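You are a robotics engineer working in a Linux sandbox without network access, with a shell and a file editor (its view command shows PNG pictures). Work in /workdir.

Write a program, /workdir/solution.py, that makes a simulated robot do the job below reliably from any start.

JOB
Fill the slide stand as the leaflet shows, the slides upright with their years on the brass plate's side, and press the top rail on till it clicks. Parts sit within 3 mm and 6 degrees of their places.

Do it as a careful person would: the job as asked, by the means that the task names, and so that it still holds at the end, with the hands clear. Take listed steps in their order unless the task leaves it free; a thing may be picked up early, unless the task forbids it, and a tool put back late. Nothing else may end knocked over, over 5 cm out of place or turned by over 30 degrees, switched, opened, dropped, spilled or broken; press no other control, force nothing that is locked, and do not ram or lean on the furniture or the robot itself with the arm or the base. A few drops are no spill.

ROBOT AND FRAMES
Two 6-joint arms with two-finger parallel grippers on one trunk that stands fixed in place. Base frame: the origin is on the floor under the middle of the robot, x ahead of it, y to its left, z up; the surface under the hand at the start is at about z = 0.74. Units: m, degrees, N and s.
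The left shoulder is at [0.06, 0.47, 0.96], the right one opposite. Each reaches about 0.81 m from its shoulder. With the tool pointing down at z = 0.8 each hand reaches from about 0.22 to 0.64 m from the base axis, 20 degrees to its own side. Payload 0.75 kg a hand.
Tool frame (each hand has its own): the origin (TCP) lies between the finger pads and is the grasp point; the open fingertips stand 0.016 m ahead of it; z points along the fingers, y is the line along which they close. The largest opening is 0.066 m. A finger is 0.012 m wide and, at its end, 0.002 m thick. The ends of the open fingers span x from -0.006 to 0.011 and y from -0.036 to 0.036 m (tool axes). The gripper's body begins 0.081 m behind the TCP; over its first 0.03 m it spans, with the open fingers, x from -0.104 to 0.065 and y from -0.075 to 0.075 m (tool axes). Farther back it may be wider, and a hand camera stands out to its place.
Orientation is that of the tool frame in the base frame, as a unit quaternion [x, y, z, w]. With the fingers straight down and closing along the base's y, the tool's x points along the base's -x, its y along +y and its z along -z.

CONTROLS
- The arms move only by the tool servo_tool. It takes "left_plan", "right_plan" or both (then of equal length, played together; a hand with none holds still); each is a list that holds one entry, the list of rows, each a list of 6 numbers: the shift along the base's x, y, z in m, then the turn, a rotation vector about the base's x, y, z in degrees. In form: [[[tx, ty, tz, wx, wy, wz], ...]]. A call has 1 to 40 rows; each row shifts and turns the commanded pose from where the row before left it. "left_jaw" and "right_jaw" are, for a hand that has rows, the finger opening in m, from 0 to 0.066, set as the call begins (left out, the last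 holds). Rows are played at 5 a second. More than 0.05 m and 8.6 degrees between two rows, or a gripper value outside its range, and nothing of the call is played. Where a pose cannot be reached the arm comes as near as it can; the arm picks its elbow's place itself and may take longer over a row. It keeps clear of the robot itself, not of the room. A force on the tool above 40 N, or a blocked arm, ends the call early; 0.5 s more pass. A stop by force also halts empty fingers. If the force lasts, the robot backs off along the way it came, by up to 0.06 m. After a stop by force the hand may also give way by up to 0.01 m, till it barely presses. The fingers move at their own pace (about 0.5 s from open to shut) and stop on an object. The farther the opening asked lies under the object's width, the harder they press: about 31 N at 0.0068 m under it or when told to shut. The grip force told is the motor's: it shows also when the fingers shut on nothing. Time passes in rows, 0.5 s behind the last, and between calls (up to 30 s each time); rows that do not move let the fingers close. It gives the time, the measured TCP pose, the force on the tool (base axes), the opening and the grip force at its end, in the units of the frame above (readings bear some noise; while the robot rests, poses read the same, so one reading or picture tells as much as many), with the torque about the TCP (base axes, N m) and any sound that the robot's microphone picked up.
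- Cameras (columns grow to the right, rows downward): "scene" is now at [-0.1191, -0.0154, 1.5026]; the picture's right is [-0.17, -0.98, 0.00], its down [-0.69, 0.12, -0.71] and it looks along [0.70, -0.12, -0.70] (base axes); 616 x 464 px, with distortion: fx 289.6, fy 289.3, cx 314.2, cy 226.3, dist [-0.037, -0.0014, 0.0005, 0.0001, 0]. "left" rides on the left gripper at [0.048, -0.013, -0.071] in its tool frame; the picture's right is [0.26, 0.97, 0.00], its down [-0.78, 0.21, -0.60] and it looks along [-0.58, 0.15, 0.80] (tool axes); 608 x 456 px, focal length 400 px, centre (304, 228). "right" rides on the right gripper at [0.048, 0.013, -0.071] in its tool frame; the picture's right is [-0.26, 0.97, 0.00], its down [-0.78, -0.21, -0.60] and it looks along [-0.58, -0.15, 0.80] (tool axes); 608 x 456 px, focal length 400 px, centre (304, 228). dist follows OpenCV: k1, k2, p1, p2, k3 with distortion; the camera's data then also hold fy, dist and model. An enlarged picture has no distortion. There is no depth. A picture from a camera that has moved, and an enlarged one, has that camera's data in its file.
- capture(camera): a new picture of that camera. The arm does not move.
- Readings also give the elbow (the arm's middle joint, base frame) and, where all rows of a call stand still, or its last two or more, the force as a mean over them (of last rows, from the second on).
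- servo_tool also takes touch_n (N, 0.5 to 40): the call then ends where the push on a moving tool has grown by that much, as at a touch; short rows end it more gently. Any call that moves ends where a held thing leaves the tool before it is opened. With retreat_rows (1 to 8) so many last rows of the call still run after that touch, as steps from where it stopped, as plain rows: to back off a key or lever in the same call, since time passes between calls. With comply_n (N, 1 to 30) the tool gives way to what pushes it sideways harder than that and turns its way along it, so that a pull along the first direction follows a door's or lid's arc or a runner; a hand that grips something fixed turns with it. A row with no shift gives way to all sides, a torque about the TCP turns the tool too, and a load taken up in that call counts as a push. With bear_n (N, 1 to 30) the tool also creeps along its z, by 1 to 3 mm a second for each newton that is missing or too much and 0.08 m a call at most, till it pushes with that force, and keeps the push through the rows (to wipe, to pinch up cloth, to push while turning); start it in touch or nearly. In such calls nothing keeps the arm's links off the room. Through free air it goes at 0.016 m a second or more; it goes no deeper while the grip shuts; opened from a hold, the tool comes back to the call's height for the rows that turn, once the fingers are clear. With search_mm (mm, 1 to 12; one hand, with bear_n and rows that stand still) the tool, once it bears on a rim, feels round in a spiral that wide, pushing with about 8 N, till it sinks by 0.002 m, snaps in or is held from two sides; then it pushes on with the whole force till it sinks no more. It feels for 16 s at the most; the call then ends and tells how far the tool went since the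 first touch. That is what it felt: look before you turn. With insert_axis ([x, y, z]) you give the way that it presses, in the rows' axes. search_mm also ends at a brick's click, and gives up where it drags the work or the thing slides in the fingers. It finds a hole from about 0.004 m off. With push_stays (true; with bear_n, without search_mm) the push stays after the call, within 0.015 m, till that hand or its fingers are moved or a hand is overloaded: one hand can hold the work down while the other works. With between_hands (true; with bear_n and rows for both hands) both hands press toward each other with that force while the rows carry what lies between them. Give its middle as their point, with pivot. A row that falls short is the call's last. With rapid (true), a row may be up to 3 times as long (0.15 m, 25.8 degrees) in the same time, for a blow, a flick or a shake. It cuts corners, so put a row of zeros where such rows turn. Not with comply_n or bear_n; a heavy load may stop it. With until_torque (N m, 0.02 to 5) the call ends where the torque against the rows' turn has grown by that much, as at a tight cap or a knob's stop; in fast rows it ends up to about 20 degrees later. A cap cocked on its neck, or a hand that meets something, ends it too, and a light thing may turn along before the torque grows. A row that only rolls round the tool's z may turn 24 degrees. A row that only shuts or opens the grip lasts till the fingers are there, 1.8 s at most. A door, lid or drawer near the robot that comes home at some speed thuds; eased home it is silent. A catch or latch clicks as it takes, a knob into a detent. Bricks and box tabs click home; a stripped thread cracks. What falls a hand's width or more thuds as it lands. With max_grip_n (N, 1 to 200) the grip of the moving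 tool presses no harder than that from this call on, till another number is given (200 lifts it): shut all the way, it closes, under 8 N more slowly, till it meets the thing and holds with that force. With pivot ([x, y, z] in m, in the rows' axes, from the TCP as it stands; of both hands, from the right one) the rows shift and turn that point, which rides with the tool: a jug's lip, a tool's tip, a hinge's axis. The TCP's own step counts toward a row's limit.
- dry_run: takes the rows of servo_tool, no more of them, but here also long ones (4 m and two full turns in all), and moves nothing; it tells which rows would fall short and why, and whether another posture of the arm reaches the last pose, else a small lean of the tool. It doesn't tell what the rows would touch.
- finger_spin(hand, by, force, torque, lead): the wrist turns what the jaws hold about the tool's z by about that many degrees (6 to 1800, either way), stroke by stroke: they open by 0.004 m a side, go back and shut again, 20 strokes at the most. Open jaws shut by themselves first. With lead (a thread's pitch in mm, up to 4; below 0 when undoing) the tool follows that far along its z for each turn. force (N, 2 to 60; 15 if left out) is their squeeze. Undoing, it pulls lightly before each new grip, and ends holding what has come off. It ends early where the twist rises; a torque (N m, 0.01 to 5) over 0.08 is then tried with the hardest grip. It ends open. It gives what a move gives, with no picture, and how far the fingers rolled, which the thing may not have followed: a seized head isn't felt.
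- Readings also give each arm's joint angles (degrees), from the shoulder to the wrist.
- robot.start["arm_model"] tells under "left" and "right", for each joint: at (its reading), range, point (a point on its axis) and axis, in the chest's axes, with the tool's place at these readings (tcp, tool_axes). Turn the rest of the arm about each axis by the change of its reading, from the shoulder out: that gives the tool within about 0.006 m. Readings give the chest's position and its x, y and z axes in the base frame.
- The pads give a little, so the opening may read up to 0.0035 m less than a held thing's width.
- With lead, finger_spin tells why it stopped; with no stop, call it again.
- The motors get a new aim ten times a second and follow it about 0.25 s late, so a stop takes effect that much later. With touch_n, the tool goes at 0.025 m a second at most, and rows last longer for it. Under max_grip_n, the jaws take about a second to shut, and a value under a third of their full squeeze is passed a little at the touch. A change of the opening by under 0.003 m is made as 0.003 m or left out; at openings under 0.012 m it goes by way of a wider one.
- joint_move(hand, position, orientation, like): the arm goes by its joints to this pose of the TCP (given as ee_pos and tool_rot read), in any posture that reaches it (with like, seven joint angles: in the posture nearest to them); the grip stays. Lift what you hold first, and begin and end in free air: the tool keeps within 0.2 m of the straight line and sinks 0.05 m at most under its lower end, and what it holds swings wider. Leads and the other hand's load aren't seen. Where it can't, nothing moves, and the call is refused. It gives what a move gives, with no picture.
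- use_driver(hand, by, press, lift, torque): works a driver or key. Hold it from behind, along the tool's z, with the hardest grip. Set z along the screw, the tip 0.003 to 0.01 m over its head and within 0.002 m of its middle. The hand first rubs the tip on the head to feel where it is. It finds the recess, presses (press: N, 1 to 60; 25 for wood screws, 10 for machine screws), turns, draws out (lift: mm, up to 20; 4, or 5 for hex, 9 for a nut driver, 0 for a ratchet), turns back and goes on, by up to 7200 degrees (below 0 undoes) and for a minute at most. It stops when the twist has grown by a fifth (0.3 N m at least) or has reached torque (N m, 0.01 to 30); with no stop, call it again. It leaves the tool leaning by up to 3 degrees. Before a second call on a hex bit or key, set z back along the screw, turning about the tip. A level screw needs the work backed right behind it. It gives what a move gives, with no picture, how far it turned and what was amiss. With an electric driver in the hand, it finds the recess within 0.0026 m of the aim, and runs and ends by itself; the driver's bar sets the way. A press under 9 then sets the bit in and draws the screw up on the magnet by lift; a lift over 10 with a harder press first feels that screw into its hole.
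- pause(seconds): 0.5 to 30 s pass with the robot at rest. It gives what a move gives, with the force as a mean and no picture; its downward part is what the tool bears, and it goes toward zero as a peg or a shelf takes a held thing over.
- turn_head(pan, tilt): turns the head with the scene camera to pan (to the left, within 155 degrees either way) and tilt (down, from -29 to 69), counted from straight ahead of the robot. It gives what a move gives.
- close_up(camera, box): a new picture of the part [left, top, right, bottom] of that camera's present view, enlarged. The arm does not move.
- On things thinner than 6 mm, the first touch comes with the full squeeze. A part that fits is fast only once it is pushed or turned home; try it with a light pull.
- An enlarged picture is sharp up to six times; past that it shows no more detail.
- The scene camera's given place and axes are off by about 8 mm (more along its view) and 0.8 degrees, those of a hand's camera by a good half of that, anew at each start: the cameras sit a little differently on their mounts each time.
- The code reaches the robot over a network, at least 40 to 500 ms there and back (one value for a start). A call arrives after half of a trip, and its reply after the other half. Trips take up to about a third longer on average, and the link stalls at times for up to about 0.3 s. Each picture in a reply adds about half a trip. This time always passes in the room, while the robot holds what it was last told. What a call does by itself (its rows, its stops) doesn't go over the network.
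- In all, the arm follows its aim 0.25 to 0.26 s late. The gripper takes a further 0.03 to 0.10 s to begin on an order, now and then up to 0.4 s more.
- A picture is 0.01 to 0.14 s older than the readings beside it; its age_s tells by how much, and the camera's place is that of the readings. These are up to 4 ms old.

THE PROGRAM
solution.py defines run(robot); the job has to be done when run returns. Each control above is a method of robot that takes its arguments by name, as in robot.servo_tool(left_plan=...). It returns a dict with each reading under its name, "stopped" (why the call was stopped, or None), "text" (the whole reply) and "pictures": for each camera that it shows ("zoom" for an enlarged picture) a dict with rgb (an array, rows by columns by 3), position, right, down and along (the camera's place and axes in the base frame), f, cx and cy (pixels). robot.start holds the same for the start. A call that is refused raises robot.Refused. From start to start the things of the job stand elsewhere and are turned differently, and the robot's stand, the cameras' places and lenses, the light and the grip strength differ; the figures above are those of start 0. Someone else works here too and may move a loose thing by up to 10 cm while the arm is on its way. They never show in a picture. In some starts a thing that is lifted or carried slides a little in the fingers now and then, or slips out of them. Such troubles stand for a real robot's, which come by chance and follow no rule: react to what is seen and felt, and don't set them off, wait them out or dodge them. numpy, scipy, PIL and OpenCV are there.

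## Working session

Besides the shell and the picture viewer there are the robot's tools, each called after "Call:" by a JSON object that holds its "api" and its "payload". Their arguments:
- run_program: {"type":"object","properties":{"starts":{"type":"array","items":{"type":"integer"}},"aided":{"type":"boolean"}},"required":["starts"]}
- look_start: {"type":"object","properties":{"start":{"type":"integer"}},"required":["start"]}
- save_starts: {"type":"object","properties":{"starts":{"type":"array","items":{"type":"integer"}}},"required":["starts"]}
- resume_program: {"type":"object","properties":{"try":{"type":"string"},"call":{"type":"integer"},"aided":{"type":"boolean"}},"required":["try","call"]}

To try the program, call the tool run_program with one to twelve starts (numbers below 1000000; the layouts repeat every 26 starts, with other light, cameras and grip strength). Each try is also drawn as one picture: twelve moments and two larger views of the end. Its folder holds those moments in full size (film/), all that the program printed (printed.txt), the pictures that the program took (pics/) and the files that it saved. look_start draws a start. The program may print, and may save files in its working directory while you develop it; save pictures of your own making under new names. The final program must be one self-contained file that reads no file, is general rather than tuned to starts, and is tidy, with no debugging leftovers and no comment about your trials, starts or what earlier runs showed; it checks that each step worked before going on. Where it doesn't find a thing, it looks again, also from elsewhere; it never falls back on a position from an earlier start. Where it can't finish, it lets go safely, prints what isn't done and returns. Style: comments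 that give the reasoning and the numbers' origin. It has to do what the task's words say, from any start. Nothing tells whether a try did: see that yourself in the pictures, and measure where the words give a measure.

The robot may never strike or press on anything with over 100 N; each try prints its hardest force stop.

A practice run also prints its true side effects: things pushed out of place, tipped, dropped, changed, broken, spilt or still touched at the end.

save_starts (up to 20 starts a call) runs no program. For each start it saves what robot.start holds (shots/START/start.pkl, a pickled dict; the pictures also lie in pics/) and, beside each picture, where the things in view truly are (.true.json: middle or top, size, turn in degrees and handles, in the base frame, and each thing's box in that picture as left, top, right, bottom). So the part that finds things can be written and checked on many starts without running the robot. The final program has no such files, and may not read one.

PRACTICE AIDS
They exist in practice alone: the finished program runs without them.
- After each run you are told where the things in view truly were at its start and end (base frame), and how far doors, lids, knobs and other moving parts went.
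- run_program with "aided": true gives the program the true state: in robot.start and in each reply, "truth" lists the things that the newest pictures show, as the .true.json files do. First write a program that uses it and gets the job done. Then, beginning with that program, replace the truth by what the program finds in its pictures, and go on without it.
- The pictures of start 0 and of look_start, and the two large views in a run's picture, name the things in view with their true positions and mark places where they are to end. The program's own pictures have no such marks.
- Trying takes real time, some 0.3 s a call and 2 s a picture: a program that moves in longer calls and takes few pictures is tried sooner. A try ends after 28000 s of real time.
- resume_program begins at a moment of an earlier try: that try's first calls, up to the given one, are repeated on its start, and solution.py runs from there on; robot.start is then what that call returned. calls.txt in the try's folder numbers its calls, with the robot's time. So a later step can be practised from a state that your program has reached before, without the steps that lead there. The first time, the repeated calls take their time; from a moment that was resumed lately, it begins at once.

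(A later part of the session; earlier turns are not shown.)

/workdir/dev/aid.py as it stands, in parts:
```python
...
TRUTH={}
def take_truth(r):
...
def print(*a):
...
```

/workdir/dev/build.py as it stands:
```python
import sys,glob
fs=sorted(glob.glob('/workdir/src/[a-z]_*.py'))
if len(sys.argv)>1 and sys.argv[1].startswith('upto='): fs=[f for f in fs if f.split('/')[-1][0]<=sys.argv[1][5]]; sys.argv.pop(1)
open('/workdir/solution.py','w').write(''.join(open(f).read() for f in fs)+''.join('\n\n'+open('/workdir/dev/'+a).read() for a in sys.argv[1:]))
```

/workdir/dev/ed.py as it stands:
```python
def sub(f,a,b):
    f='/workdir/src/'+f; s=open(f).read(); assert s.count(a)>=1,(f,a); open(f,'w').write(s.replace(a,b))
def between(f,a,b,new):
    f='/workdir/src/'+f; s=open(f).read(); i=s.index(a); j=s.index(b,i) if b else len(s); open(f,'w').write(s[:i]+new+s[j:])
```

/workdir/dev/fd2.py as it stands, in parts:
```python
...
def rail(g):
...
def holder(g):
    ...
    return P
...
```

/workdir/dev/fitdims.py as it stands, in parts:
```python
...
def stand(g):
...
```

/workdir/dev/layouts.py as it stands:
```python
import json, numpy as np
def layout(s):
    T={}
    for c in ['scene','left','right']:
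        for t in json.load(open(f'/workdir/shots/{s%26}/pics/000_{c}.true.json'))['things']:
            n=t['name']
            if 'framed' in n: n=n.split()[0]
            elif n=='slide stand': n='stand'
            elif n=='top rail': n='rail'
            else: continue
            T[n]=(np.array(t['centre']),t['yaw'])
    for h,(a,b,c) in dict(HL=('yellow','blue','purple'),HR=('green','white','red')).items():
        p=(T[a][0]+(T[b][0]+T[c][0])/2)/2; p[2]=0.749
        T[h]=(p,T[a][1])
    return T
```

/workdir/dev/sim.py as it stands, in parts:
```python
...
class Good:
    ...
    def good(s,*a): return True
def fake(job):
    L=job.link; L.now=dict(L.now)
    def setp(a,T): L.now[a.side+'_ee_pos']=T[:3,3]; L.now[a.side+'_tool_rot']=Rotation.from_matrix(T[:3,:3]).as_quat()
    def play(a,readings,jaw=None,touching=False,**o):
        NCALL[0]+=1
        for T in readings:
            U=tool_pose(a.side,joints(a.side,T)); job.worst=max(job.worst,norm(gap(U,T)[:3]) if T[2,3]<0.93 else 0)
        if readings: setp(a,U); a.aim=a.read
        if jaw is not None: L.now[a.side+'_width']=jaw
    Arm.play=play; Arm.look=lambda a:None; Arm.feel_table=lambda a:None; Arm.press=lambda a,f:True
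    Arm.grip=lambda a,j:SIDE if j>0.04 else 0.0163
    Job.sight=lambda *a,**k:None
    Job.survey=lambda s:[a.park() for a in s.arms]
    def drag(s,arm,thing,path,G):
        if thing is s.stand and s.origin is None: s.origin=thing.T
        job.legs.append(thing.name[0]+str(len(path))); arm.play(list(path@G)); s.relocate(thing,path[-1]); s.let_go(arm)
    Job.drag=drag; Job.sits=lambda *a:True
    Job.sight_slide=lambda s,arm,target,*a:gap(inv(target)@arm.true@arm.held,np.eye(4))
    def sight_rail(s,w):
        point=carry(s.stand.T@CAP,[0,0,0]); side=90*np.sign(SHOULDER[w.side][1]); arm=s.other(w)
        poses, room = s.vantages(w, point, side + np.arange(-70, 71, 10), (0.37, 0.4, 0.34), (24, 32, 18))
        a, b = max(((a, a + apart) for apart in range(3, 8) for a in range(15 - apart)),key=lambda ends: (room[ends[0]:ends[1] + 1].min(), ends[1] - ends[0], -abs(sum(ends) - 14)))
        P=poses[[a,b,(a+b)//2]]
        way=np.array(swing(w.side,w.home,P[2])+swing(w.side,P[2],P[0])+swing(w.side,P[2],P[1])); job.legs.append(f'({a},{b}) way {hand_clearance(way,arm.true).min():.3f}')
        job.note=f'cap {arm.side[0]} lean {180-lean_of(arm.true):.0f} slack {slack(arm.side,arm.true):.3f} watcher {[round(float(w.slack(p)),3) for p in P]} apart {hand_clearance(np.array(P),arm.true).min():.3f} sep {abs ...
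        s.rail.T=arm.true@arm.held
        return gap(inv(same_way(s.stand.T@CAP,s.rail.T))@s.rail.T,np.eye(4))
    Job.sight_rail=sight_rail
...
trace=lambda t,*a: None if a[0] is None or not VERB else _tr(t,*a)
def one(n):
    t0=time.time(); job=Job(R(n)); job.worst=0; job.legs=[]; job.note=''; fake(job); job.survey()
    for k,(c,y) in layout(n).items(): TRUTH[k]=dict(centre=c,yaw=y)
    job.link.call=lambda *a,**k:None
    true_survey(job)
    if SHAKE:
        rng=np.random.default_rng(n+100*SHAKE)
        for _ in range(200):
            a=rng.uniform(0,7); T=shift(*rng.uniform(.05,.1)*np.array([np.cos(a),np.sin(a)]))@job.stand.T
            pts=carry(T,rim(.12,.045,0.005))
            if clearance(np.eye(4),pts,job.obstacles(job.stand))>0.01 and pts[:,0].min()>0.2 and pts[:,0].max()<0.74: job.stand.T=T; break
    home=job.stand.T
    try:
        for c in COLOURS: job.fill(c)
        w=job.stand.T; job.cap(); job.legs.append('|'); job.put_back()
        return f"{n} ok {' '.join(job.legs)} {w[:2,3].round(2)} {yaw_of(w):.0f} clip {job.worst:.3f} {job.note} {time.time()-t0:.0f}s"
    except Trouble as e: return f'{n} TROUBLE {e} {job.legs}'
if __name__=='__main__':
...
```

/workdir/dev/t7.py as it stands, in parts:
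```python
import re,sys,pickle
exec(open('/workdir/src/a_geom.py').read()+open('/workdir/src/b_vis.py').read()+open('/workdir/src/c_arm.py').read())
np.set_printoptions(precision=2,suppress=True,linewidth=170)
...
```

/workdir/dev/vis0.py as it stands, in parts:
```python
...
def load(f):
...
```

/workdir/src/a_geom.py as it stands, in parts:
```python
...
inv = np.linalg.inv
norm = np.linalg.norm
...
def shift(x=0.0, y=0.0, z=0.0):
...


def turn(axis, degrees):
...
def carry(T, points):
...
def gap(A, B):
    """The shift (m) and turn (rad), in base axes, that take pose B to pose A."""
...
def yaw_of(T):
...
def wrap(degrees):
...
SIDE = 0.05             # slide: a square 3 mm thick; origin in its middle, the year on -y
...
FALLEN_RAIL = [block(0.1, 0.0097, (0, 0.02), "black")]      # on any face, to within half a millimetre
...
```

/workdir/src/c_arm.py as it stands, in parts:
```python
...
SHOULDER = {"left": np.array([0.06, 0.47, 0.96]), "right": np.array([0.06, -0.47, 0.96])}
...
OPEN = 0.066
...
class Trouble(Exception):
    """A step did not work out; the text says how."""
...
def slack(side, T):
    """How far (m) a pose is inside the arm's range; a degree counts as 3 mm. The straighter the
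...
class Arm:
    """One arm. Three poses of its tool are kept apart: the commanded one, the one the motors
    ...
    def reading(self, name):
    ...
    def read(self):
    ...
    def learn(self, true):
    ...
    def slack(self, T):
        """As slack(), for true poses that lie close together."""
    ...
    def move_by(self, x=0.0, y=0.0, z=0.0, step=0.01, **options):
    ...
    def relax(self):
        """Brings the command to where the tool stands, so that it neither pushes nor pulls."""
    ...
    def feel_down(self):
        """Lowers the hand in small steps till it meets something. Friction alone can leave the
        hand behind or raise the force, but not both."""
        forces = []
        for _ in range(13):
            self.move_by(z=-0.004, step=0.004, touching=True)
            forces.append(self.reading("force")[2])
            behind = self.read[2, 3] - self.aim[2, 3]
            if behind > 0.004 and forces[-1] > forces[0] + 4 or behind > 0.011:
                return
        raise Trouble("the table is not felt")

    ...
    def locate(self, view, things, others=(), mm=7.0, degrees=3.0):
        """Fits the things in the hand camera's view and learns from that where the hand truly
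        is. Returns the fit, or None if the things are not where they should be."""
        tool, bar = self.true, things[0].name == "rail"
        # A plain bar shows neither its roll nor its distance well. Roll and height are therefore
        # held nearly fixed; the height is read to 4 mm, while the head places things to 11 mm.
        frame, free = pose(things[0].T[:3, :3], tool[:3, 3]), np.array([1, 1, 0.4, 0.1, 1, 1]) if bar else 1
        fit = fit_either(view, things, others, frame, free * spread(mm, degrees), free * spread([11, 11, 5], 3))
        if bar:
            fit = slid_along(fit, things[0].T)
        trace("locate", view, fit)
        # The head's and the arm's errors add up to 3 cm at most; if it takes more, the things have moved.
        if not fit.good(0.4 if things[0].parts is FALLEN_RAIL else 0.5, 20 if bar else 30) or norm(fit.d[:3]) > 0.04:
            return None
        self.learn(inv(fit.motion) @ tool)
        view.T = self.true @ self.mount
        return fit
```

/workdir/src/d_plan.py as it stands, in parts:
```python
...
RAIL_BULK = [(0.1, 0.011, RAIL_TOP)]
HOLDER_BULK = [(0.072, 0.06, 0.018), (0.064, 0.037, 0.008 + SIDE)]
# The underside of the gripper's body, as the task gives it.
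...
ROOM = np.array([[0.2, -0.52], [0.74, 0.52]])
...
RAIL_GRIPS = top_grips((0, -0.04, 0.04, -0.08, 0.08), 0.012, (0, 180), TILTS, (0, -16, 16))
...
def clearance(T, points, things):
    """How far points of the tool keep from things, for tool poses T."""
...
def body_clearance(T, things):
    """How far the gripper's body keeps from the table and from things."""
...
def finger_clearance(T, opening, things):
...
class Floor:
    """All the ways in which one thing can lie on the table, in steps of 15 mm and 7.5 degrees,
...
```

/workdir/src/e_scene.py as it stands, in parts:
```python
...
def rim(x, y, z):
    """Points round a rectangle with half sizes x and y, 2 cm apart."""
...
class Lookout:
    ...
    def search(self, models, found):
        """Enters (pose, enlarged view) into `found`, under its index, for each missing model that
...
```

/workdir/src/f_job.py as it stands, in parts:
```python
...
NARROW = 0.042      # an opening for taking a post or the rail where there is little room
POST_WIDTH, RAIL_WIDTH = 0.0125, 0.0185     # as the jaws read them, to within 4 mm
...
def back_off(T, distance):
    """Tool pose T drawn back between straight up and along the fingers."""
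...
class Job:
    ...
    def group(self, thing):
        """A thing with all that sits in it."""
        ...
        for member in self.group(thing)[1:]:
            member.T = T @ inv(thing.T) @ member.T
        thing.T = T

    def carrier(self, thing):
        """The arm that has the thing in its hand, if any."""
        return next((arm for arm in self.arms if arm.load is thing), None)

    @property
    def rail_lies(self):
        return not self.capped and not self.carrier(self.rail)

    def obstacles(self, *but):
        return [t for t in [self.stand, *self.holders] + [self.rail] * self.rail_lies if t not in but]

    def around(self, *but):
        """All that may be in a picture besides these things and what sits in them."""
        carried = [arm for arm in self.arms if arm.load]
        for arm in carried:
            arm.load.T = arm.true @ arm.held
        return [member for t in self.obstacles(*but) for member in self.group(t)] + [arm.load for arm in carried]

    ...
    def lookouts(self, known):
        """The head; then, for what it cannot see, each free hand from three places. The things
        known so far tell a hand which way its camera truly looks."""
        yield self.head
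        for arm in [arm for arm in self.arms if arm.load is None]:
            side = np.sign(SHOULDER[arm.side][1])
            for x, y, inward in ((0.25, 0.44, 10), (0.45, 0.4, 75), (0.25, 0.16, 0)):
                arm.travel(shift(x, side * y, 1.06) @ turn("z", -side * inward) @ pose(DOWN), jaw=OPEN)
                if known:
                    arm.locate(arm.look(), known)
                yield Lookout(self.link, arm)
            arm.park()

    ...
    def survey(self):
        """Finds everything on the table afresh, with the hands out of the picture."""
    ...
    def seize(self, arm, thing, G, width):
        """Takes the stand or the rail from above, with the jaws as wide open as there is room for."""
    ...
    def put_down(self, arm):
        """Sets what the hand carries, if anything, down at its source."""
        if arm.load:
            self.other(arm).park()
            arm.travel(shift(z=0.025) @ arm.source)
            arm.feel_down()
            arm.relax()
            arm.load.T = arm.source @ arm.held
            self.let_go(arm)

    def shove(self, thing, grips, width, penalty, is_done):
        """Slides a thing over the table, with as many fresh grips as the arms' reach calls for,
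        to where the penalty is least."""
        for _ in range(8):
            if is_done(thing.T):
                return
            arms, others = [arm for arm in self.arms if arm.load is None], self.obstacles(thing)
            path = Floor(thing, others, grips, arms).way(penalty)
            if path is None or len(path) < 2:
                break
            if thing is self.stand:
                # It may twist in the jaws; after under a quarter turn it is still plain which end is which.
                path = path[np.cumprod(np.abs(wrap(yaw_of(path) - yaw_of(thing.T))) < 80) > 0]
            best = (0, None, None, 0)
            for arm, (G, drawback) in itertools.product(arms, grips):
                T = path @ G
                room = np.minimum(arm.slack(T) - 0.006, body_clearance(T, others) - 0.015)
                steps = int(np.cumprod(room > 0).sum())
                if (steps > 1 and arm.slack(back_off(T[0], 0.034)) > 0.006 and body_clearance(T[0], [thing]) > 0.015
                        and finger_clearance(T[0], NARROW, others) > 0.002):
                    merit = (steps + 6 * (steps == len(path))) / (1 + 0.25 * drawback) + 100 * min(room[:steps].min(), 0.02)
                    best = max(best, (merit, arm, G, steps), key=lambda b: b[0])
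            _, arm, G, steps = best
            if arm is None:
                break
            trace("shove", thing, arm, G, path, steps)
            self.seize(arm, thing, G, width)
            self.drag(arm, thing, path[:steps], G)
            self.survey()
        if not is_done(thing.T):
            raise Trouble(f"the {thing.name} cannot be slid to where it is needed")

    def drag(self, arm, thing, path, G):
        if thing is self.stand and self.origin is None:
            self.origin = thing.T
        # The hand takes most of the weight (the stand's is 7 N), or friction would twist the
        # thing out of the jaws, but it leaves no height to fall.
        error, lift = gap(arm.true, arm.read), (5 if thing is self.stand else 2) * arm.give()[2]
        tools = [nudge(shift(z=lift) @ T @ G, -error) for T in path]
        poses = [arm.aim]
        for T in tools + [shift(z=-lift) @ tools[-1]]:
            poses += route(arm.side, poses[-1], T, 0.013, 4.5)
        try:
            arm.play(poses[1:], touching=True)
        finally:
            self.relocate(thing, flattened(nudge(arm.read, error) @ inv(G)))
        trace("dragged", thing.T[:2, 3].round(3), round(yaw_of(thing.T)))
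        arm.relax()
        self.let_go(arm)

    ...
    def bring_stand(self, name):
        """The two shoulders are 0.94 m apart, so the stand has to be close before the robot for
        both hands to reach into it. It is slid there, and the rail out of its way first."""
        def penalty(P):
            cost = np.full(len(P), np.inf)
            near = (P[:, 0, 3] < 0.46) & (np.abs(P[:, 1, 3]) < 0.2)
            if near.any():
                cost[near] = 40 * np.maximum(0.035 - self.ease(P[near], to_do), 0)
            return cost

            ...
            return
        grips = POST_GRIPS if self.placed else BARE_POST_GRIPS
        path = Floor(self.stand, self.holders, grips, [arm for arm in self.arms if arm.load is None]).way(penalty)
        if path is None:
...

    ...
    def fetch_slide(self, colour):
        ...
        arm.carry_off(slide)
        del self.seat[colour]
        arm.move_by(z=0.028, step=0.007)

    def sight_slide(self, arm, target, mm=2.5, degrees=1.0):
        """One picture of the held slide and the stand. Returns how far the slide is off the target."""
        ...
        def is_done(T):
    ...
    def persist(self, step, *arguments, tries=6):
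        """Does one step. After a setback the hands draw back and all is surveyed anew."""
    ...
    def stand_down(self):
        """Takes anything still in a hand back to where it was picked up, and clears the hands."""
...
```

```bash
cd /workdir; grep -n "surveyed\|locate\|Setback" runs/023_start125/log.txt | cut -c1-210 | head -40; grep -n "surveyed\|Setback" runs/023_start118/log.txt | cut -c1-210 | head
```

```text
11: 25 ov10 locate stand 0.75/316 [25.3 -4.8 -6.  -2.6  0.3  0. ]
13: 25 surveyed stand [ 0.376 -0.011] -6 holder [0.477 0.239] -63 holder [ 0.534 -0.274] -125 rail [0.614 0.019] 108 | truth stand [ 0.401 -0.015] -7 rail [0.601 0.012] 106
15: 28 ov11 locate stand 0.82/272 [26.4  1.4 -0.4  0.5  0.7  1.8]
16: 30 ov12 locate stand 0.83/309 [ 0.1 -0.1 -0.1 -0.1 -0.   0.1]
28: 54 surveyed stand [0.343 0.082] -19 holder [0.477 0.239] -63 holder [ 0.534 -0.274] -125 rail [0.58  0.004] 106 | truth stand [0.373 0.076] -20 rail [0.601 0.012] 106
30: 57 ov23 locate holder 0.84/379 [-7.2 10.   7.7  0.7  0.8 -0.8]
31: 59 ov24 locate holder 0.86/422 [-0.3 -0.3  0.5 -0.1 -0.1 -0. ]
34: 64 ov27 locate stand 0.95/262 [ 8.8  0.3 -2.7 -0.1 -1.3 -1.3]
36: 68 ov29 locate stand 0.86/151 [-2.  -0.1 -4.2  0.7 -0.   0.4]
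39: 72 ov31 locate stand 0.87/152 [-0.1  0.5  0.   0.  -0.   0.1]
42: 74 ov33 locate stand 0.92/202 [ 0.2  0.   0.9 -0.1  0.1  0.2]
45: 78 ov34 locate stand 0.81/334 [ 0.6 -0.1  1.4  0.1 -0.3 -0. ]
48: 81 ov36 locate holder 0.81/215 [ 7.6 11.  -0.6 -0.7 -0.8  0.1]
49: 83 ov37 locate holder 0.78/284 [-0.6 -0.9 -0.6 -0.1  0.2  0.1]
52: 88 ov40 locate stand 0.82/256 [-1.7  0.3 -0.1  0.3 -0.3  0.1]
54: 92 ov42 locate stand 0.81/221 [ 0.3  0.1  0.3 -0.1 -0.3  0. ]
57: 94 ov44 locate stand 0.76/281 [-0.2  0.5  2.2 -0.5 -0.3 -0.3]
59: 98 ov45 locate stand 0.91/453 [-0.9 -3.6 -1.7 -0.1  0.7 -0.2]
62:100 ov47 locate holder 0.73/308 [ 1.  -0.1 -0.3  0.   0.6 -0.1]
63:102 ov48 locate holder 0.70/367 [ 0.4  0.1  0.3  0.1 -0.1 -0.1]
66:107 ov51 locate stand 0.78/412 [-0.6 -1.4  0.2  0.1  0.6 -0.1]
68:111 ov53 locate stand 0.77/392 [-0.2 -0.1 -0.8  0.1  0.1  0. ]
71:113 ov55 locate stand 0.75/361 [-0.2  0.2  0.3 -0.  -0.1 -0.1]
73:117 ov56 locate stand 0.89/428 [ 0.1 -0.8  0.4 -0.   0.1 -0. ]
76:120 ov58 locate holder 0.88/207 [ 0.2 -0.5 -0.6 -0.7 -0.3 -0.5]
77:122 ov59 locate holder 0.92/279 [ 0.2 -0.5  0.  -0.1 -0.   0.3]
80:127 ov62 locate stand 0.83/426 [0.4 0.3 0.5 0.  0.1 0. ]
82:131 ov64 locate stand 0.79/160 [-0.2 -0.5 -0.3 -0.1  0.1  0.1]
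85:133 ov66 locate stand 0.85/263 [ 0.   0.1  1.6 -0.6  0.4  0.2]
87:137 ov67 locate stand 0.74/380 [ 0.3  0.8 -0.  -0.2 -0.1  0.1]
90:139 ov69 locate holder 0.93/227 [ 0.2  0.4  0.6  0.4  0.2 -0.3]
91:141 ov70 locate holder 0.88/314 [ 0.1  0.7 -0.1 -0.  -0.1  0.3]
94:146 ov73 locate stand 0.82/478 [-0.2 -0.3  2.6 -0.3  0.3  0.1]
96:150 ov75 locate stand 0.77/149 [-2.2 -0.1 -3.   0.3  0.1  0.2]
99:154 ov77 locate stand 0.76/220 [ 0.7  0.5  2.3 -0.4  0.4  0.1]
102:156 ov79 locate stand 0.90/325 [ 0.1 -0.2  0.5 -0.3  0.1  0.1]
104:160 ov80 locate stand 0.73/473 [-1.3 -1.4  1.3 -0.   0.  -0.2]
107:163 ov82 locate holder 0.78/253 [ 0.2  0.  -0.   0.   0.2  0.1]
108:165 ov83 locate holder 0.78/303 [ 0.1 -0.2 -0.1 -0.1 -0.1 -0.1]
111:170 ov86 locate stand 0.72/569 [-0.3  0.3 -0.8 -0.   0.1 -0.1]
6: 11 surveyed stand [ 0.584 -0.116] 34 holder [0.459 0.102] -71 holder [ 0.55  -0.351] -123 rail [ 0.372 -0.209] 94 | truth stand [ 0.584 -0.13 ] 34 rail [ 0.374 -0.222] -86
16: 37 surveyed stand [ 0.584 -0.116] 34 holder [0.459 0.102] -71 holder [ 0.55  -0.351] -123 rail [ 0.331 -0.263] 116 | truth stand [ 0.584 -0.13 ] 34 rail [ 0.334 -0.276] -65
25: 55 surveyed stand [ 0.424 -0.152] 106 holder [0.459 0.102] -71 holder [ 0.55  -0.351] -123 rail [ 0.331 -0.263] 116 | truth stand [ 0.425 -0.165] 106 rail [ 0.334 -0.276] -65
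29:62 Setback: the grip on the stand failed.
34: 70 surveyed stand [ 0.391 -0.194] 106 holder [0.459 0.102] -71 holder [ 0.55  -0.351] -123 rail [ 0.331 -0.263] 116 | truth stand [ 0.393 -0.206] 106 rail [ 0.334 -0.276] -65
44: 95 surveyed stand [ 0.391 -0.194] 106 holder [0.459 0.102] -71 holder [ 0.55  -0.351] -123 rail [ 0.319 -0.277] 107 | truth stand [ 0.393 -0.206] 106 rail [ 0.322 -0.289] -74
53:112 surveyed stand [ 0.368 -0.106] 168 holder [0.459 0.102] -71 holder [ 0.55  -0.351] -123 rail [ 0.319 -0.277] 107 | truth stand [ 0.369 -0.119] 168 rail [ 0.322 -0.289] -74
180:298 surveyed stand [ 0.419 -0.147] 96 holder [0.461 0.103] -71 holder [ 0.551 -0.351] -123 | truth stand [ 0.42 -0.16] 96 rail [ 0.42 -0.16] -84
188:313 surveyed stand [ 0.571 -0.103] 39 holder [0.46  0.103] -71 holder [ 0.551 -0.351] -123 | truth stand [ 0.571 -0.117] 38 rail [ 0.571 -0.117] -142
```

```bash
cd /workdir/dev; cat > p.py <<'E'
from ed import *
sub('c_arm.py','''            behind = self.read[2, 3] - self.aim[2, 3]
            if behind > 0.004 and forces[-1] > forces[0] + 4 or behind > 0.011:
''','''            behind, rise = self.read[2, 3] - self.aim[2, 3], forces[-1] - forces[0]
            if behind > 0.002 and rise > 9 or behind > 0.004 and rise > 4 or behind > 0.011:
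''')
sub('c_arm.py','''        # The head's and the arm's errors add up to 3 cm at most; if it takes more, the things have moved.
        if not fit.good(0.4 if things[0].parts is FALLEN_RAIL else 0.5, 20 if bar else 30) or norm(fit.d[:3]) > 0.04:
            return None
        self.learn(inv(fit.motion) @ tool)
''','''        true = inv(fit.motion) @ tool
        # The head's and the arm's errors add up to 3 cm at most; if it takes more, the things have moved.
        if (not fit.good(0.4 if things[0].parts is FALLEN_RAIL else 0.5, 20 if bar else 30)
                or norm(gap(true, self.read)[:3]) > 0.04):
            return None
        self.learn(true)
''')
sub('f_job.py','''            arm.feel_down()
            arm.relax()
            arm.load.T''','''            arm.feel_down()
            arm.relax()
            arm.move_by(z=0.002)    # a fingertip on the table would jam as it opens
            arm.load.T''')
E
python3 p.py
python3 - <<'E'
s=open('/workdir/dev/sim.py').read()
old=s[s.index("    if SHAKE:"):s.index("    home=job.stand.T")]
new='''    if SHAKE:
        rng=np.random.default_rng(n+100*SHAKE); th=job.rail if SHAKE>=50 else job.stand
        for _ in range(200):
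            a=rng.uniform(0,7); T=shift(*rng.uniform(.05,.1)*np.array([np.cos(a),np.sin(a)]))@th.T
            pts=carry(T,rim(*th.bulk[0][:2],0.005))
            if clearance(np.eye(4),pts,job.obstacles(th))>0.01 and pts[:,0].min()>0.2 and pts[:,0].max()<0.74: th.T=T; break
    where=f'stand {job.stand.T[:2,3].round(3)} {yaw_of(job.stand.T):.0f} rail {job.rail.T[:2,3].round(3)} {yaw_of(job.rail.T):.0f}'
'''
s=s.replace(old,new).replace("TROUBLE {e} {job.legs}","TROUBLE {e} {job.legs} {where}")
s=s.replace("    Job.sight=lambda *a,**k:None","    Job.sight=lambda *a,**k:None; Arm.feel_down=lambda a:None")
open('/workdir/dev/sim.py','w').write(s)
E
cat dv.py; time python3 sim.py | cut -c1-120
```

```text
import json,glob,pickle,time,sys
for _f in sorted(glob.glob('/workdir/src/[a-y]_*.py')): exec(compile(open(_f).read(),_f,'exec'))
from layouts import layout
np.set_printoptions(precision=4,suppress=True,linewidth=170)
def pic(f):
    p=json.load(open(f.replace('.png','.json'))); p['rgb']=cv2.imread(f)[...,::-1].copy(); return p
def rp(run,i): return pic(glob.glob(f'/workdir/runs/{run}*/pics/{i:03d}_*.png')[0])
def start(s): return pickle.load(open(f'/workdir/shots/{s}/start.pkl','rb'))
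def mmdeg(d): return np.r_[d[:3]*1e3,np.degrees(d[3:])].round(2)
def overlay(v,things,others=(),gain=1.3):
    im=(255*(v.rgb/255.)**(1/gain)).astype(np.uint8)[...,::-1].copy()
    P,N,S=outline(v,things,others,step=3.0); U=v.project(P)
    for u in U[v.shows(U)].round().astype(int): im[u[1],u[0]]=(0,255,0)
    return im[:456,:608]
def grid(ims,c=3,s=1,out='/workdir/pics/s.png'):
    ims=[cv2.resize(i,None,fx=s,fy=s,interpolation=cv2.INTER_AREA) if s!=1 else i for i in ims]
    while len(ims)%c: ims.append(np.zeros_like(ims[0]))
    cv2.imwrite(out,np.vstack([np.hstack(ims[i:i+c]) for i in range(0,len(ims),c)]))
0 ok r10 s11 s11 (3,9) way 0.029 (3,10) way 0.017 (3,10) way 0.023 | s11 s5 s7 [ 0.35 -0.04] 170 clip 0.000 cap r lean 0
1 ok r5 s13 (3,10) way 0.027 (3,10) way 0.037 (3,10) way 0.043 | s13 [0.36 0.05] 17 clip 0.000 cap l lean 0 slack 0.071 
2 ok s11 r4 (4,10) way 0.054 (4,10) way 0.062 (4,10) way 0.068 | s11 [0.37 0.1 ] -43 clip 0.000 cap l lean 30 slack 0.02
3 ok s11 r4 (4,10) way 0.038 (4,10) way 0.038 (4,10) way 0.045 | s11 [ 0.35 -0.14] -176 clip 0.000 cap r lean 30 slack 0
4 ok r9 s12 (3,10) way 0.025 (3,10) way 0.036 (3,10) way 0.042 | s12 [0.39 0.12] -26 clip 0.000 cap l lean 0 slack 0.046
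5 ok r6 s14 (4,11) way 0.026 (4,11) way 0.035 (4,11) way 0.041 | s14 [0.35 0.08] 16 clip 0.000 cap l lean 0 slack 0.102 
6 ok r4 s14 (3,10) way 0.024 (3,10) way 0.035 (3,10) way 0.041 | s14 [0.38 0.11] -23 clip 0.000 cap l lean 0 slack 0.058
7 ok r7 s11 s7 (4,11) way 0.028 (4,11) way 0.037 (4,11) way 0.043 | s13 s4 [0.35 0.05] 6 clip 0.002 cap l lean 0 slack 0
8 ok r6 s14 (3,10) way 0.039 (3,10) way 0.050 (3,10) way 0.057 | s10 s4 [0.38 0.06] 19 clip 0.000 cap r lean 30 slack 0.
9 ok r5 s11 s8 (3,10) way 0.020 (3,10) way 0.018 (3,10) way 0.024 | s13 s3 [ 0.37 -0.07] 175 clip 0.000 cap r lean 30 sl
10 ok s13 r5 (2,9) way 0.099 (2,9) way 0.107 (2,9) way 0.112 | s13 [ 0.31 -0.01] 83 clip 0.001 cap r lean 20 slack 0.058
11 ok r10 s11 s3 (5,11) way 0.035 (4,11) way 0.031 (4,11) way 0.038 | s12 [0.34 0.06] -6 clip 0.005 cap l lean 0 slack 0
12 ok s6 (2,9) way 0.061 (2,9) way 0.069 (2,9) way 0.075 | s6 [0.3  0.01] 92 clip 0.000 cap r lean 30 slack 0.072 watche
13 ok s7 (3,10) way 0.023 (3,10) way 0.033 (3,10) way 0.039 | s7 [0.39 0.1 ] -2 clip 0.000 cap l lean 0 slack 0.086 watc
14 ok r6 s13 s11 (4,11) way 0.028 (4,11) way 0.038 (4,11) way 0.044 | s11 s13 [ 0.37 -0.12] -176 clip 0.003 cap r lean 0
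15 ok s15 (2,9) way 0.004 (2,9) way 0.014 (2,9) way 0.021 | s15 [ 0.32 -0.  ] 70 clip 0.000 cap r lean 0 slack 0.048 wat
16 ok s7 (2,9) way 0.031 (2,9) way 0.041 (2,9) way 0.047 | s7 [0.3  0.02] 105 clip 0.000 cap r lean 20 slack 0.081 watch
17 ok r2 s14 s4 (3,10) way 0.027 (3,10) way 0.036 (3,10) way 0.042 | s16 [ 0.34 -0.05] 175 clip 0.000 cap r lean 0 slack
18 ok r11 s11 s5 (4,11) way 0.038 (4,11) way 0.048 (4,11) way 0.054 | s11 s5 [ 0.35 -0.06] 162 clip 0.011 cap l lean 20 
19 ok r9 s11 (4,10) way 0.047 (4,11) way 0.030 (4,11) way 0.037 | s11 [ 0.38 -0.12] -154 clip 0.009 cap r lean 10 slack 
20 ok r4 s13 (4,11) way 0.029 (4,11) way 0.033 (4,11) way 0.039 | s13 [0.36 0.07] -3 clip 0.000 cap l lean 30 slack 0.10
21 ok s5 r2 r2 (5,11) way 0.029 (5,11) way 0.030 (5,11) way 0.037 | s5 [0.34 0.04] 8 clip 0.001 cap l lean 30 slack 0.08
22 ok r8 s13 (4,11) way 0.015 (4,11) way 0.025 (4,11) way 0.031 | s11 s3 [ 0.39 -0.11] -136 clip 0.000 cap r lean 0 slac
23 ok s11 s5 r3 (3,9) way 0.032 (3,9) way 0.042 (3,10) way 0.025 | s11 s5 [ 0.34 -0.05] -179 clip 0.001 cap r lean 20 sl
24 ok r5 s9 (4,10) way 0.038 (3,10) way 0.031 (3,10) way 0.038 | s9 [0.37 0.1 ] -20 clip 0.000 cap l lean 20 slack 0.086
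25 ok r3 s7 (5,12) way 0.031 (5,12) way 0.040 (5,12) way 0.046 | s7 [ 0.33 -0.06] 177 clip 0.000 cap l lean 30 slack 0.0
real	0m38.238s
user	1m12.321s
sys	0m1.553s
```

```bash
cd /workdir/dev; python3 - <<'E'
from layouts import *
np.set_printoptions(precision=3,suppress=True)
for s in range(26):
    L=layout(s); print(s,*[f"{k} {L[k][0][:2]} {L[k][1]:.0f}" for k in ('stand','rail','HL','HR')])
E
cd /workdir; python3 - <<'E'
import glob,re
import numpy as np
# disturbances: truth changes between successive surveys with no drag of that thing between
for f in sorted(glob.glob('/workdir/runs/0*/log.txt')):
    last={}; moved=set()
    for l in open(f):
        m=re.search(r' shove (\w+)',l)
        if m: cur=m.group(1)
        if ' dragged' in l: moved.add(cur)
        if ' cap ' in l: moved.add('rail')
        if 'surveyed' in l and '| truth' in l:
            for n,x,y,a in re.findall(r'(stand|rail) \[ *([-\d.]+) +([-\d.]+) *\] (-?\d+)',l.split('| truth')[1]):
                p=np.array([float(x),float(y)])
                if n in last and n not in moved and np.linalg.norm(p-last[n][0])>0.015: print(f[14:-8],l.split()[0],n,last[n],'->',p,a,round(np.linalg.norm(p-last[n][0]),3))
                last[n]=(p,a)
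            moved=set()
E
```

```text
0 stand [ 0.588 -0.123] -40 rail [ 0.351 -0.113] 37 HL [0.437 0.154] -123 HR [ 0.571 -0.357] -111
1 stand [ 0.542 -0.006] 40 rail [0.357 0.14 ] -105 HL [0.526 0.237] -118 HR [ 0.544 -0.323] -102
2 stand [0.428 0.104] -118 rail [0.58  0.005] -76 HL [0.426 0.356] -122 HR [ 0.456 -0.199] -102
3 stand [ 0.356 -0.142] 109 rail [0.374 0.203] -97 HL [0.523 0.304] -71 HR [ 0.605 -0.183] -98
4 stand [0.553 0.074] -93 rail [0.398 0.178] 142 HL [0.596 0.319] -86 HR [ 0.576 -0.155] -90
5 stand [ 0.549 -0.02 ] 46 rail [0.383 0.199] 103 HL [0.584 0.235] -58 HR [ 0.513 -0.278] -104
6 stand [0.576 0.092] -68 rail [0.314 0.004] 84 HL [0.532 0.343] -115 HR [ 0.522 -0.187] -126
7 stand [0.576 0.053] -107 rail [0.391 0.167] 114 HL [0.542 0.332] -112 HR [ 0.467 -0.197] -59
8 stand [0.575 0.033] 87 rail [ 0.363 -0.028] -51 HL [0.534 0.277] -84 HR [ 0.523 -0.274] -112
9 stand [ 0.565 -0.099] 85 rail [0.398 0.108] 90 HL [0.527 0.172] -88 HR [ 0.43  -0.238] -90
10 stand [ 0.381 -0.19 ] 83 rail [ 0.63  -0.221] -75 HL [0.529 0.259] -53 HR [ 0.519 -0.274] -90
11 stand [0.523 0.033] -89 rail [0.349 0.089] 13 HL [0.557 0.297] -116 HR [ 0.5   -0.208] -61
12 stand [0.379 0.036] 85 rail [ 0.553 -0.026] 75 HL [0.567 0.23 ] -120 HR [ 0.605 -0.232] -71
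13 stand [0.481 0.009] -39 rail [0.407 0.279] 93 HL [0.596 0.274] -93 HR [ 0.422 -0.248] -114
14 stand [ 0.584 -0.13 ] 34 rail [ 0.374 -0.222] -86 HL [0.46  0.087] -72 HR [ 0.553 -0.364] -123
15 stand [ 0.529 -0.017] 32 rail [ 0.44  -0.251] -67 HL [0.51  0.237] -120 HR [ 0.582 -0.306] -85
16 stand [0.359 0.105] 105 rail [ 0.552 -0.09 ] 17 HL [0.611 0.174] -115 HR [ 0.512 -0.28 ] -76
17 stand [ 0.579 -0.148] -105 rail [ 0.358 -0.239] -5 HL [0.39  0.135] -118 HR [ 0.531 -0.398] -105
18 stand [ 0.518 -0.074] 57 rail [ 0.364 -0.029] 103 HL [0.59  0.192] -110 HR [ 0.516 -0.334] -112
19 stand [ 0.533 -0.106] -79 rail [ 0.385 -0.135] 72 HL [0.612 0.176] -69 HR [ 0.441 -0.339] -113
20 stand [ 0.539 -0.001] -78 rail [ 0.419 -0.142] -102 HL [0.543 0.266] -70 HR [ 0.583 -0.272] -89
21 stand [ 0.401 -0.015] -7 rail [0.601 0.012] 106 HL [0.514 0.232] -63 HR [ 0.564 -0.276] -125
22 stand [ 0.565 -0.107] -61 rail [ 0.36  -0.088] 115 HL [0.567 0.218] -85 HR [ 0.583 -0.376] -106
23 stand [ 0.427 -0.034] -74 rail [ 0.673 -0.304] 85 HL [0.454 0.218] -126 HR [ 0.506 -0.328] -67
24 stand [0.491 0.012] -73 rail [ 0.292 -0.002] 81 HL [0.58  0.271] -100 HR [ 0.62 -0.26] -95
25 stand [ 0.42  -0.088] -175 rail [0.406 0.04 ] -157 HL [0.446 0.234] -110 HR [ 0.519 -0.25 ] -111
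018_start101 29 stand (array([ 0.427, -0.034]), '-74') -> [ 0.333 -0.048] -122 0.095
018_start101 48 stand (array([ 0.333, -0.048]), '-122') -> [ 0.352 -0.065] -152 0.025
018_start102 75 stand (array([0.491, 0.013]), '-73') -> [0.381 0.1  ] -15 0.14
018_start102 75 rail (array([ 0.292, -0.001]), '81') -> [ 0.29  -0.074] 104 0.073
018_start104 34 rail (array([ 0.351, -0.113]), '37') -> [ 0.346 -0.26 ] -9 0.147
018_start104 56 stand (array([ 0.588, -0.123]), '-40') -> [ 0.346 -0.041] -140 0.256
018_start106 264 stand (array([0.428, 0.104]), '-118') -> [0.334 0.096] -50 0.094
018_start21 182 stand (array([ 0.401, -0.015]), '-7') -> [0.35  0.061] 7 0.092
018_start21 182 rail (array([0.601, 0.012]), '106') -> [ 0.589 -0.019] 89 0.033
019_start108 45 stand (array([0.553, 0.074]), '-93') -> [0.454 0.087] -90 0.1
019_start109 286 rail (array([ 0.465, -0.017]), '-173') -> [ 0.55 -0.02] -139 0.085
019_start111 427 rail (array([0.284, 0.432]), '179') -> [0.47  0.033] -173 0.44
019_start111 442 rail (array([0.47 , 0.033]), '-173') -> [0.583 0.042] -107 0.113
022_start109 48 stand (array([ 0.549, -0.02 ]), '46') -> [0.508 0.023] 41 0.059
022_start111 259 rail (array([0.459, 0.04 ]), '179') -> [0.586 0.049] -108 0.127
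022_start112 266 rail (array([0.531, 0.033]), '68') -> [0.579 0.028] 89 0.048
022_start113 274 rail (array([ 0.508, -0.074]), '-40') -> [ 0.56 -0.08] -61 0.052
022_start113 289 rail (array([ 0.56, -0.08]), '-61') -> [ 0.577 -0.082] -81 0.017
022_start114 48 stand (array([ 0.381, -0.19 ]), '83') -> [ 0.376 -0.278] 82 0.088
022_start115 311 rail (array([0.483, 0.058]), '107') -> [0.527 0.036] 93 0.049
022_start116 385 rail (array([0.272, 0.425]), '179') -> [0.353 0.018] 83 0.415
023_start118 70 stand (array([ 0.425, -0.165]), '106') -> [ 0.393 -0.206] 106 0.052
023_start118 313 rail (array([ 0.42, -0.16]), '-84') -> [ 0.571 -0.117] -142 0.157
023_start122 271 rail (array([ 0.44 , -0.055]), '-80') -> [ 0.503 -0.058] -122 0.063
023_start125 203 rail (array([0.601, 0.012]), '106') -> [0.642 0.049] 107 0.055
024_start5 168 rail (array([0.338, 0.154]), '88') -> [ 0.272 -0.437] -4 0.595
025_start5 40 rail (array([0.383, 0.199]), '103') -> [0.398 0.336] 86 0.138
025_start5 127 rail (array([0.399, 0.307]), '119') -> [0.357 0.292] 157 0.045
026_start5 23 rail (array([0.383, 0.199]), '103') -> [0.453 0.194] 109 0.07
026_start5 87 rail (array([0.423, 0.197]), '116') -> [0.412 0.178] 115 0.022
026_start5 164 rail (array([0.423, 0.177]), '129') -> [0.413 0.159] 129 0.021
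027_start126 159 rail (array([ 0.358, -0.131]), '60') -> [ 0.323 -0.107] 60 0.042
027_start126 216 rail (array([ 0.339, -0.104]), '45') -> [ 0.312 -0.071] 46 0.043
027_start13 66 rail (array([0.406, 0.281]), '115') -> [0.376 0.272] 112 0.031
027_start13 96 rail (array([0.376, 0.272]), '112') -> [0.344 0.266] 110 0.033
027_start14 23 rail (array([ 0.374, -0.222]), '-86') -> [ 0.413 -0.147] -89 0.085
027_start14 81 rail (array([ 0.387, -0.164]), '-104') -> [ 0.36 -0.16] -105 0.027
027_start14 135 rail (array([ 0.364, -0.157]), '-120') -> [ 0.342 -0.147] -122 0.024
027_start14 168 rail (array([ 0.342, -0.147]), '-122') -> [ 0.314 -0.132] -123 0.032
027_start14 221 rail (array([ 0.314, -0.131]), '-138') -> [ 0.284 -0.095] -139 0.047
027_start24 68 rail (array([ 0.33 , -0.132]), '45') -> [ 0.321 -0.106] 45 0.028
027_start24 100 rail (array([ 0.321, -0.106]), '45') -> [ 0.308 -0.08 ] 45 0.029
027_start24 187 rail (array([ 0.346, -0.099]), '54') -> [ 0.334 -0.077] 56 0.025
027_start5 42 rail (array([0.383, 0.199]), '103') -> [0.367 0.183] 101 0.023
027_start5 99 rail (array([0.382, 0.181]), '102') -> [0.356 0.169] 102 0.029
028_start13 60 rail (array([0.407, 0.279]), '93') -> [ 0.553 -0.403] 77 0.697
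028_start5 57 rail (array([0.383, 0.199]), '103') -> [ 0.307 -0.094] 141 0.303
030_start13 57 rail (array([0.407, 0.279]), '93') -> [ 0.575 -0.343] 78 0.644
030_start13 124 rail (array([ 0.581, -0.344]), '76') -> [0.378 0.28 ] -135 0.656
030_start13 170 rail (array([0.378, 0.28 ]), '-135') -> [ 0.574 -0.351] 74 0.661
030_start5 57 rail (array([0.383, 0.199]), '103') -> [ 0.343 -0.225] -102 0.426
030_start5 102 rail (array([ 0.343, -0.225]), '-102') -> [0.34  0.218] 90 0.443
030_start5 146 rail (array([0.34 , 0.218]), '90') -> [ 0.341 -0.179] 109 0.397
030_start5 175 rail (array([ 0.341, -0.179]), '109') -> [ 0.203 -0.427] -5 0.284
030_start5 192 rail (array([ 0.203, -0.427]), '-5') -> [ 0.336 -0.182] 110 0.279
031_start5 48 stand (array([ 0.549, -0.02 ]), '46') -> [ 0.586 -0.071] 46 0.063
```

```bash
cd /workdir/dev; for d in 50 51 52 53 54 55 56 57; do python3 sim.py -d$d 2 10 12 16 21 23 | cut -c1-150 | grep -v " ok "; done; for d in 50 51 52; do python3 sim.py -d$d | cut -c1-150 | grep -v " ok "; done; echo stand; for d in 1 2 3 4; do python3 sim.py -d$d | cut -c1-150 | grep -v " ok "; done
```

```text
10 TROUBLE the rail cannot be slid to where it is needed ['s13'] stand [ 0.381 -0.19 ] 83 rail [ 0.669 -0.181] -75
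21 TROUBLE the rail cannot be slid to where it is needed ['s5'] stand [ 0.401 -0.015] -7 rail [0.668 0.041] 106
2 TROUBLE the rail cannot be slid to where it is needed ['s11'] stand [0.428 0.104] -118 rail [ 0.65  -0.065] -76
21 TROUBLE the rail cannot be slid to where it is needed ['s5'] stand [ 0.401 -0.015] -7 rail [0.664 0.049] 106
10 TROUBLE the rail cannot be slid to where it is needed ['s13'] stand [ 0.381 -0.19 ] 83 rail [ 0.698 -0.194] -75
12 TROUBLE the rail cannot be slid to where it is needed ['s6'] stand [0.379 0.036] 85 rail [ 0.652 -0.016] 75
21 TROUBLE the rail cannot be slid to where it is needed ['s5'] stand [ 0.401 -0.015] -7 rail [ 0.65  -0.044] 106
23 TROUBLE the rail cannot be slid to where it is needed ['s11', 's5'] stand [ 0.427 -0.034] -74 rail [ 0.716 -0.26 ] 85
10 TROUBLE the rail cannot be slid to where it is needed ['s13'] stand [ 0.381 -0.19 ] 83 rail [ 0.677 -0.185] -75
21 TROUBLE the rail cannot be slid to where it is needed ['s5'] stand [ 0.401 -0.015] -7 rail [0.647 0.062] 106
10 TROUBLE the rail cannot be slid to where it is needed ['s13'] stand [ 0.381 -0.19 ] 83 rail [ 0.669 -0.181] -75
21 TROUBLE the rail cannot be slid to where it is needed ['s5'] stand [ 0.401 -0.015] -7 rail [0.668 0.041] 106
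2 TROUBLE the rail cannot be slid to where it is needed ['s11'] stand [0.428 0.104] -118 rail [ 0.65  -0.065] -76
21 TROUBLE the rail cannot be slid to where it is needed ['s5'] stand [ 0.401 -0.015] -7 rail [0.664 0.049] 106
stand
9 TROUBLE the stand cannot be slid to where it is needed ['r5', 's11', 's8', '(4,11) way 0.033', '(4,11) way 0.043', '(4,11) way 0.049', '|', 's14', '
14 TROUBLE the stand cannot be slid to where it is needed ['r7', 's9', 's14', 's4', '(4,10) way 0.036', '(4,11) way 0.022', '(4,11) way 0.029', '|', '
19 TROUBLE the stand cannot be slid to where it is needed ['r9', 's16', '(4,10) way 0.047', '(4,11) way 0.030', '(4,11) way 0.037', '|', 's13', 's2'] 
7 TROUBLE the stand cannot be slid to where it is needed ['r7', 's11', 's13', '(5,11) way 0.030', '(4,11) way 0.027', '(4,11) way 0.034', '|', 's15', 
9 TROUBLE the stand cannot be slid to where it is needed ['r4', 's12', 's10', '(4,11) way 0.022', '(4,11) way 0.032', '(4,11) way 0.038', '|', 's15', 
19 TROUBLE the stand cannot be slid to where it is needed ['r11', 's16', '(4,11) way 0.019', '(4,11) way 0.030', '(4,11) way 0.037', '|', 's13', 's2']
```

```bash
cd /workdir/dev; sed -i "s/{job.legs} {where}'/{[l for l in job.legs if l[0]!=\"(\"]} {where} now {job.stand.T[:2,3].round(3)} {yaw_of(job.stand.T):.0f}'/" sim.py; for d in 1 2 3 4 5 6; do python3 sim.py -d$d 0 6 7 8 9 14 17 19 22 | cut -c1-250 | grep -v " ok "; done
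```

```text
9 TROUBLE the stand cannot be slid to where it is needed ['r5', 's11', 's8', '|', 's14', 's2'] stand [ 0.599 -0.156] 85 rail [0.398 0.108] 90 now [ 0.569 -0.111] 108
14 TROUBLE the stand cannot be slid to where it is needed ['r7', 's9', 's14', 's4', '|', 's11', 's6'] stand [ 0.606 -0.085] 34 rail [ 0.374 -0.222] -86 now [ 0.581 -0.115] 104
19 TROUBLE the stand cannot be slid to where it is needed ['r9', 's16', '|', 's13', 's2'] stand [ 0.612 -0.071] -79 rail [ 0.385 -0.135] 72 now [ 0.582 -0.081] -86
7 TROUBLE the stand cannot be slid to where it is needed ['r7', 's11', 's13', '|', 's15', 's3', 's2'] stand [0.654 0.045] -107 rail [0.391 0.167] 114 now [0.594 0.045] -92
9 TROUBLE the stand cannot be slid to where it is needed ['r4', 's12', 's10', '|', 's15', 's3'] stand [ 0.658 -0.092] 85 rail [0.398 0.108] 90 now [ 0.588 -0.087] 100
19 TROUBLE the stand cannot be slid to where it is needed ['r11', 's16', '|', 's13', 's2'] stand [ 0.609 -0.06 ] -79 rail [ 0.385 -0.135] 72 now [ 0.579 -0.085] -86
7 TROUBLE the stand cannot be slid to where it is needed ['r7', 's11', 's10', '|', 's13', 's4', 's2'] stand [0.631 0.057] -107 rail [0.391 0.167] 114 now [0.586 0.057] -92
14 TROUBLE the stand cannot be slid to where it is needed ['r7', 's8', 's11', 's8', '|', 's10', 's2', 's5'] stand [ 0.614 -0.066] 34 rail [ 0.374 -0.222] -86 now [ 0.584 -0.126] 109
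9 TROUBLE the stand cannot be slid to where it is needed ['r5', 's11', 's9', '|', 's10', 's5', 's3'] stand [ 0.578 -0.155] 85 rail [0.398 0.108] 90 now [ 0.573 -0.125] 107
```

```bash
cd /workdir/dev; cat > p.py <<'E'
from ed import *
between('f_job.py','    def shove(self','    def drag(self','''    def shove(self, thing, grips, width, penalty, is_done):
        """Slides a thing over the table, with as many fresh grips as the arms' reach calls for,
        to where the penalty is least."""
        for _ in range(8):
            if is_done(thing.T):
                return
            leg = self.next_leg(thing, grips, penalty) or thing is self.rail and self.twisting_leg()
            if not leg:
                break
            arm, G, path = leg
            trace("shove", thing, arm, G, path, len(path))
            self.seize(arm, thing, inv(thing.T) @ path[0] @ G, width)
            self.drag(arm, thing, path, G)
            self.survey()
        if not is_done(thing.T):
            raise Trouble(f"the {thing.name} cannot be slid to where it is needed")

    def next_leg(self, thing, grips, penalty):
        """The arm and grip that get the thing farthest on its way, and its poses up to there."""
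        others, best = self.obstacles(thing), (0, None)
        path = Floor(thing, others, grips, self.free_arms).way(penalty)
        if path is None:
            return None
        if thing is self.stand:
            # It may twist in the jaws; after under a quarter turn it is still plain which end is which.
            path = path[np.cumprod(np.abs(wrap(yaw_of(path) - yaw_of(thing.T))) < 80) > 0]
        for arm, (G, drawback) in itertools.product(self.free_arms, grips):
            T = path @ G
            room = np.minimum(arm.slack(T) - 0.006, body_clearance(T, others) - 0.015)
            steps = int(np.cumprod(room > 0).sum())
            if (steps > 1 and arm.slack(back_off(T[0], 0.034)) > 0.006 and body_clearance(T[0], [thing]) > 0.015
                    and finger_clearance(T[0], NARROW, others) > 0.002):
                merit = (steps + 6 * (steps == len(path))) / (1 + 0.25 * drawback) + 100 * min(room[:steps].min(), 0.02)
                best = max(best, (merit, (arm, G, path[:steps])), key=lambda b: b[0])
        return best[1]

    def twisting_leg(self):
        """A hand gains reach by leaning along the rail. One that lies far off and crosswise is
        therefore taken askew: the shutting jaws turn it, and it is drawn 3 cm nearer."""
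        others, best = self.obstacles(self.rail), (0, None)
        for arm, twist, (G, _) in itertools.product(self.free_arms, (-20, 20, -40, 40), RAIL_GRIPS):
            swept = [self.rail.T @ shift(G[0, 3]) @ turn("z", s * twist) @ shift(-G[0, 3]) for s in (0.5, 1)]
            way = (SHOULDER[arm.side] - (swept[1] @ G)[:3, 3])[:2]
            path = np.array([swept[1], shift(*0.03 * way / norm(way)) @ swept[1]])
            T, lying = path @ G, np.array([swept[0], *path])
            room = min(arm.slack(np.array([T[0], back_off(T[0], 0.034)])).min() - 0.006,
                       body_clearance(T, others).min() - 0.015, finger_clearance(T[0], OPEN, others) - 0.008,
                       clearance(lying, rim(0.1, 0.011, 0.005), others).min() - 0.003,
                       ROOM[1, 0] - (lying[:, 0, 3] + 0.1 * np.abs(lying[:, 0, 0])).max())
            best = max(best, (room, (arm, G, path)), key=lambda b: b[0])
        return best[1]

''')
sub('f_job.py','''    @property
    def rail_lies(self):''','''    @property
    def free_arms(self):
        return [arm for arm in self.arms if arm.load is None]

    @property
    def rail_lies(self):''')
sub('f_job.py','for arm in [arm for arm in self.arms if arm.load is None]:','for arm in self.free_arms:')
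sub('f_job.py','grips, [arm for arm in self.arms if arm.load is None]).way','grips, self.free_arms).way')
sub('f_job.py','''        del self.seat[colour]
''','''        del self.seat[colour]
        if holder not in self.seat.values():
            holder.bulk = HOLDER_BULK[:1]
''')
sub('d_plan.py','HOLDER_BULK = [(0.072, 0.06, 0.018), (0.064, 0.037, 0.008 + SIDE)]','HOLDER_BULK = [(0.072, 0.06, 0.018), (0.064, 0.037, 0.008 + SIDE)]      # the wood, and the slides in it')
E
python3 p.py; for d in 50 51 52 53 54 55 56 57 58 59 60 61; do python3 sim.py -d$d 2 10 12 16 21 23 | sed 's/([0-9,]*) way [-0-9.]* //g' | cut -c1-150 | grep -v " ok .*clip 0.00" ; done
```

```text
2 TROUBLE the rail cannot be slid to where it is needed ['s11'] stand [0.428 0.104] -118 rail [ 0.65  -0.065] -76 now [0.368 0.104] -43
10 TROUBLE the rail cannot be slid to where it is needed ['s13'] stand [ 0.381 -0.19 ] 83 rail [ 0.698 -0.194] -75 now [ 0.306 -0.01 ] 83
23 ok s11 s5 r2 | s11 s5 [ 0.34 -0.05] -179 clip 0.010 cap r lean 20 slack 0.101 watcher [0.039, 0.014, 0.158] apart 0.034 sep 70 8s
10 TROUBLE the rail cannot be slid to where it is needed ['s13'] stand [ 0.381 -0.19 ] 83 rail [ 0.702 -0.202] -75 now [ 0.306 -0.01 ] 83
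10 TROUBLE the rail cannot be slid to where it is needed ['s13'] stand [ 0.381 -0.19 ] 83 rail [ 0.702 -0.202] -75 now [ 0.306 -0.01 ] 83
```

```bash
cd /workdir; cat > dev/e15.py <<'E'
def run(robot):
    take_truth(robot.start); job=Job(robot)
    job.persist(job.bring_stand,'red')
    def step():
        arm,G,path=job.twisting_leg(); trace('shove',job.rail,arm,G,path,len(path))
        print('   truth before',TRUTH['rail']['centre'],TRUTH['rail']['yaw'],'plan',path[-1][:2,3],round(yaw_of(path[-1])),'from',job.rail.T[:2,3],round(yaw_of(job.rail.T)))
        job.seize(arm,job.rail,inv(job.rail.T)@path[0]@G,RAIL_WIDTH); print('   truth width',arm.reading('width'))
        job.drag(arm,job.rail,path,G); job.survey()
        print('   truth after',TRUTH['rail']['centre'],TRUTH['rail']['yaw'],TRUTH['rail']['tilt'])
    job.persist(step,tries=3); job.stand_down(); print('DONE')
E
python3 dev/build.py aid.py e15.py
```

```text
(no output)
```

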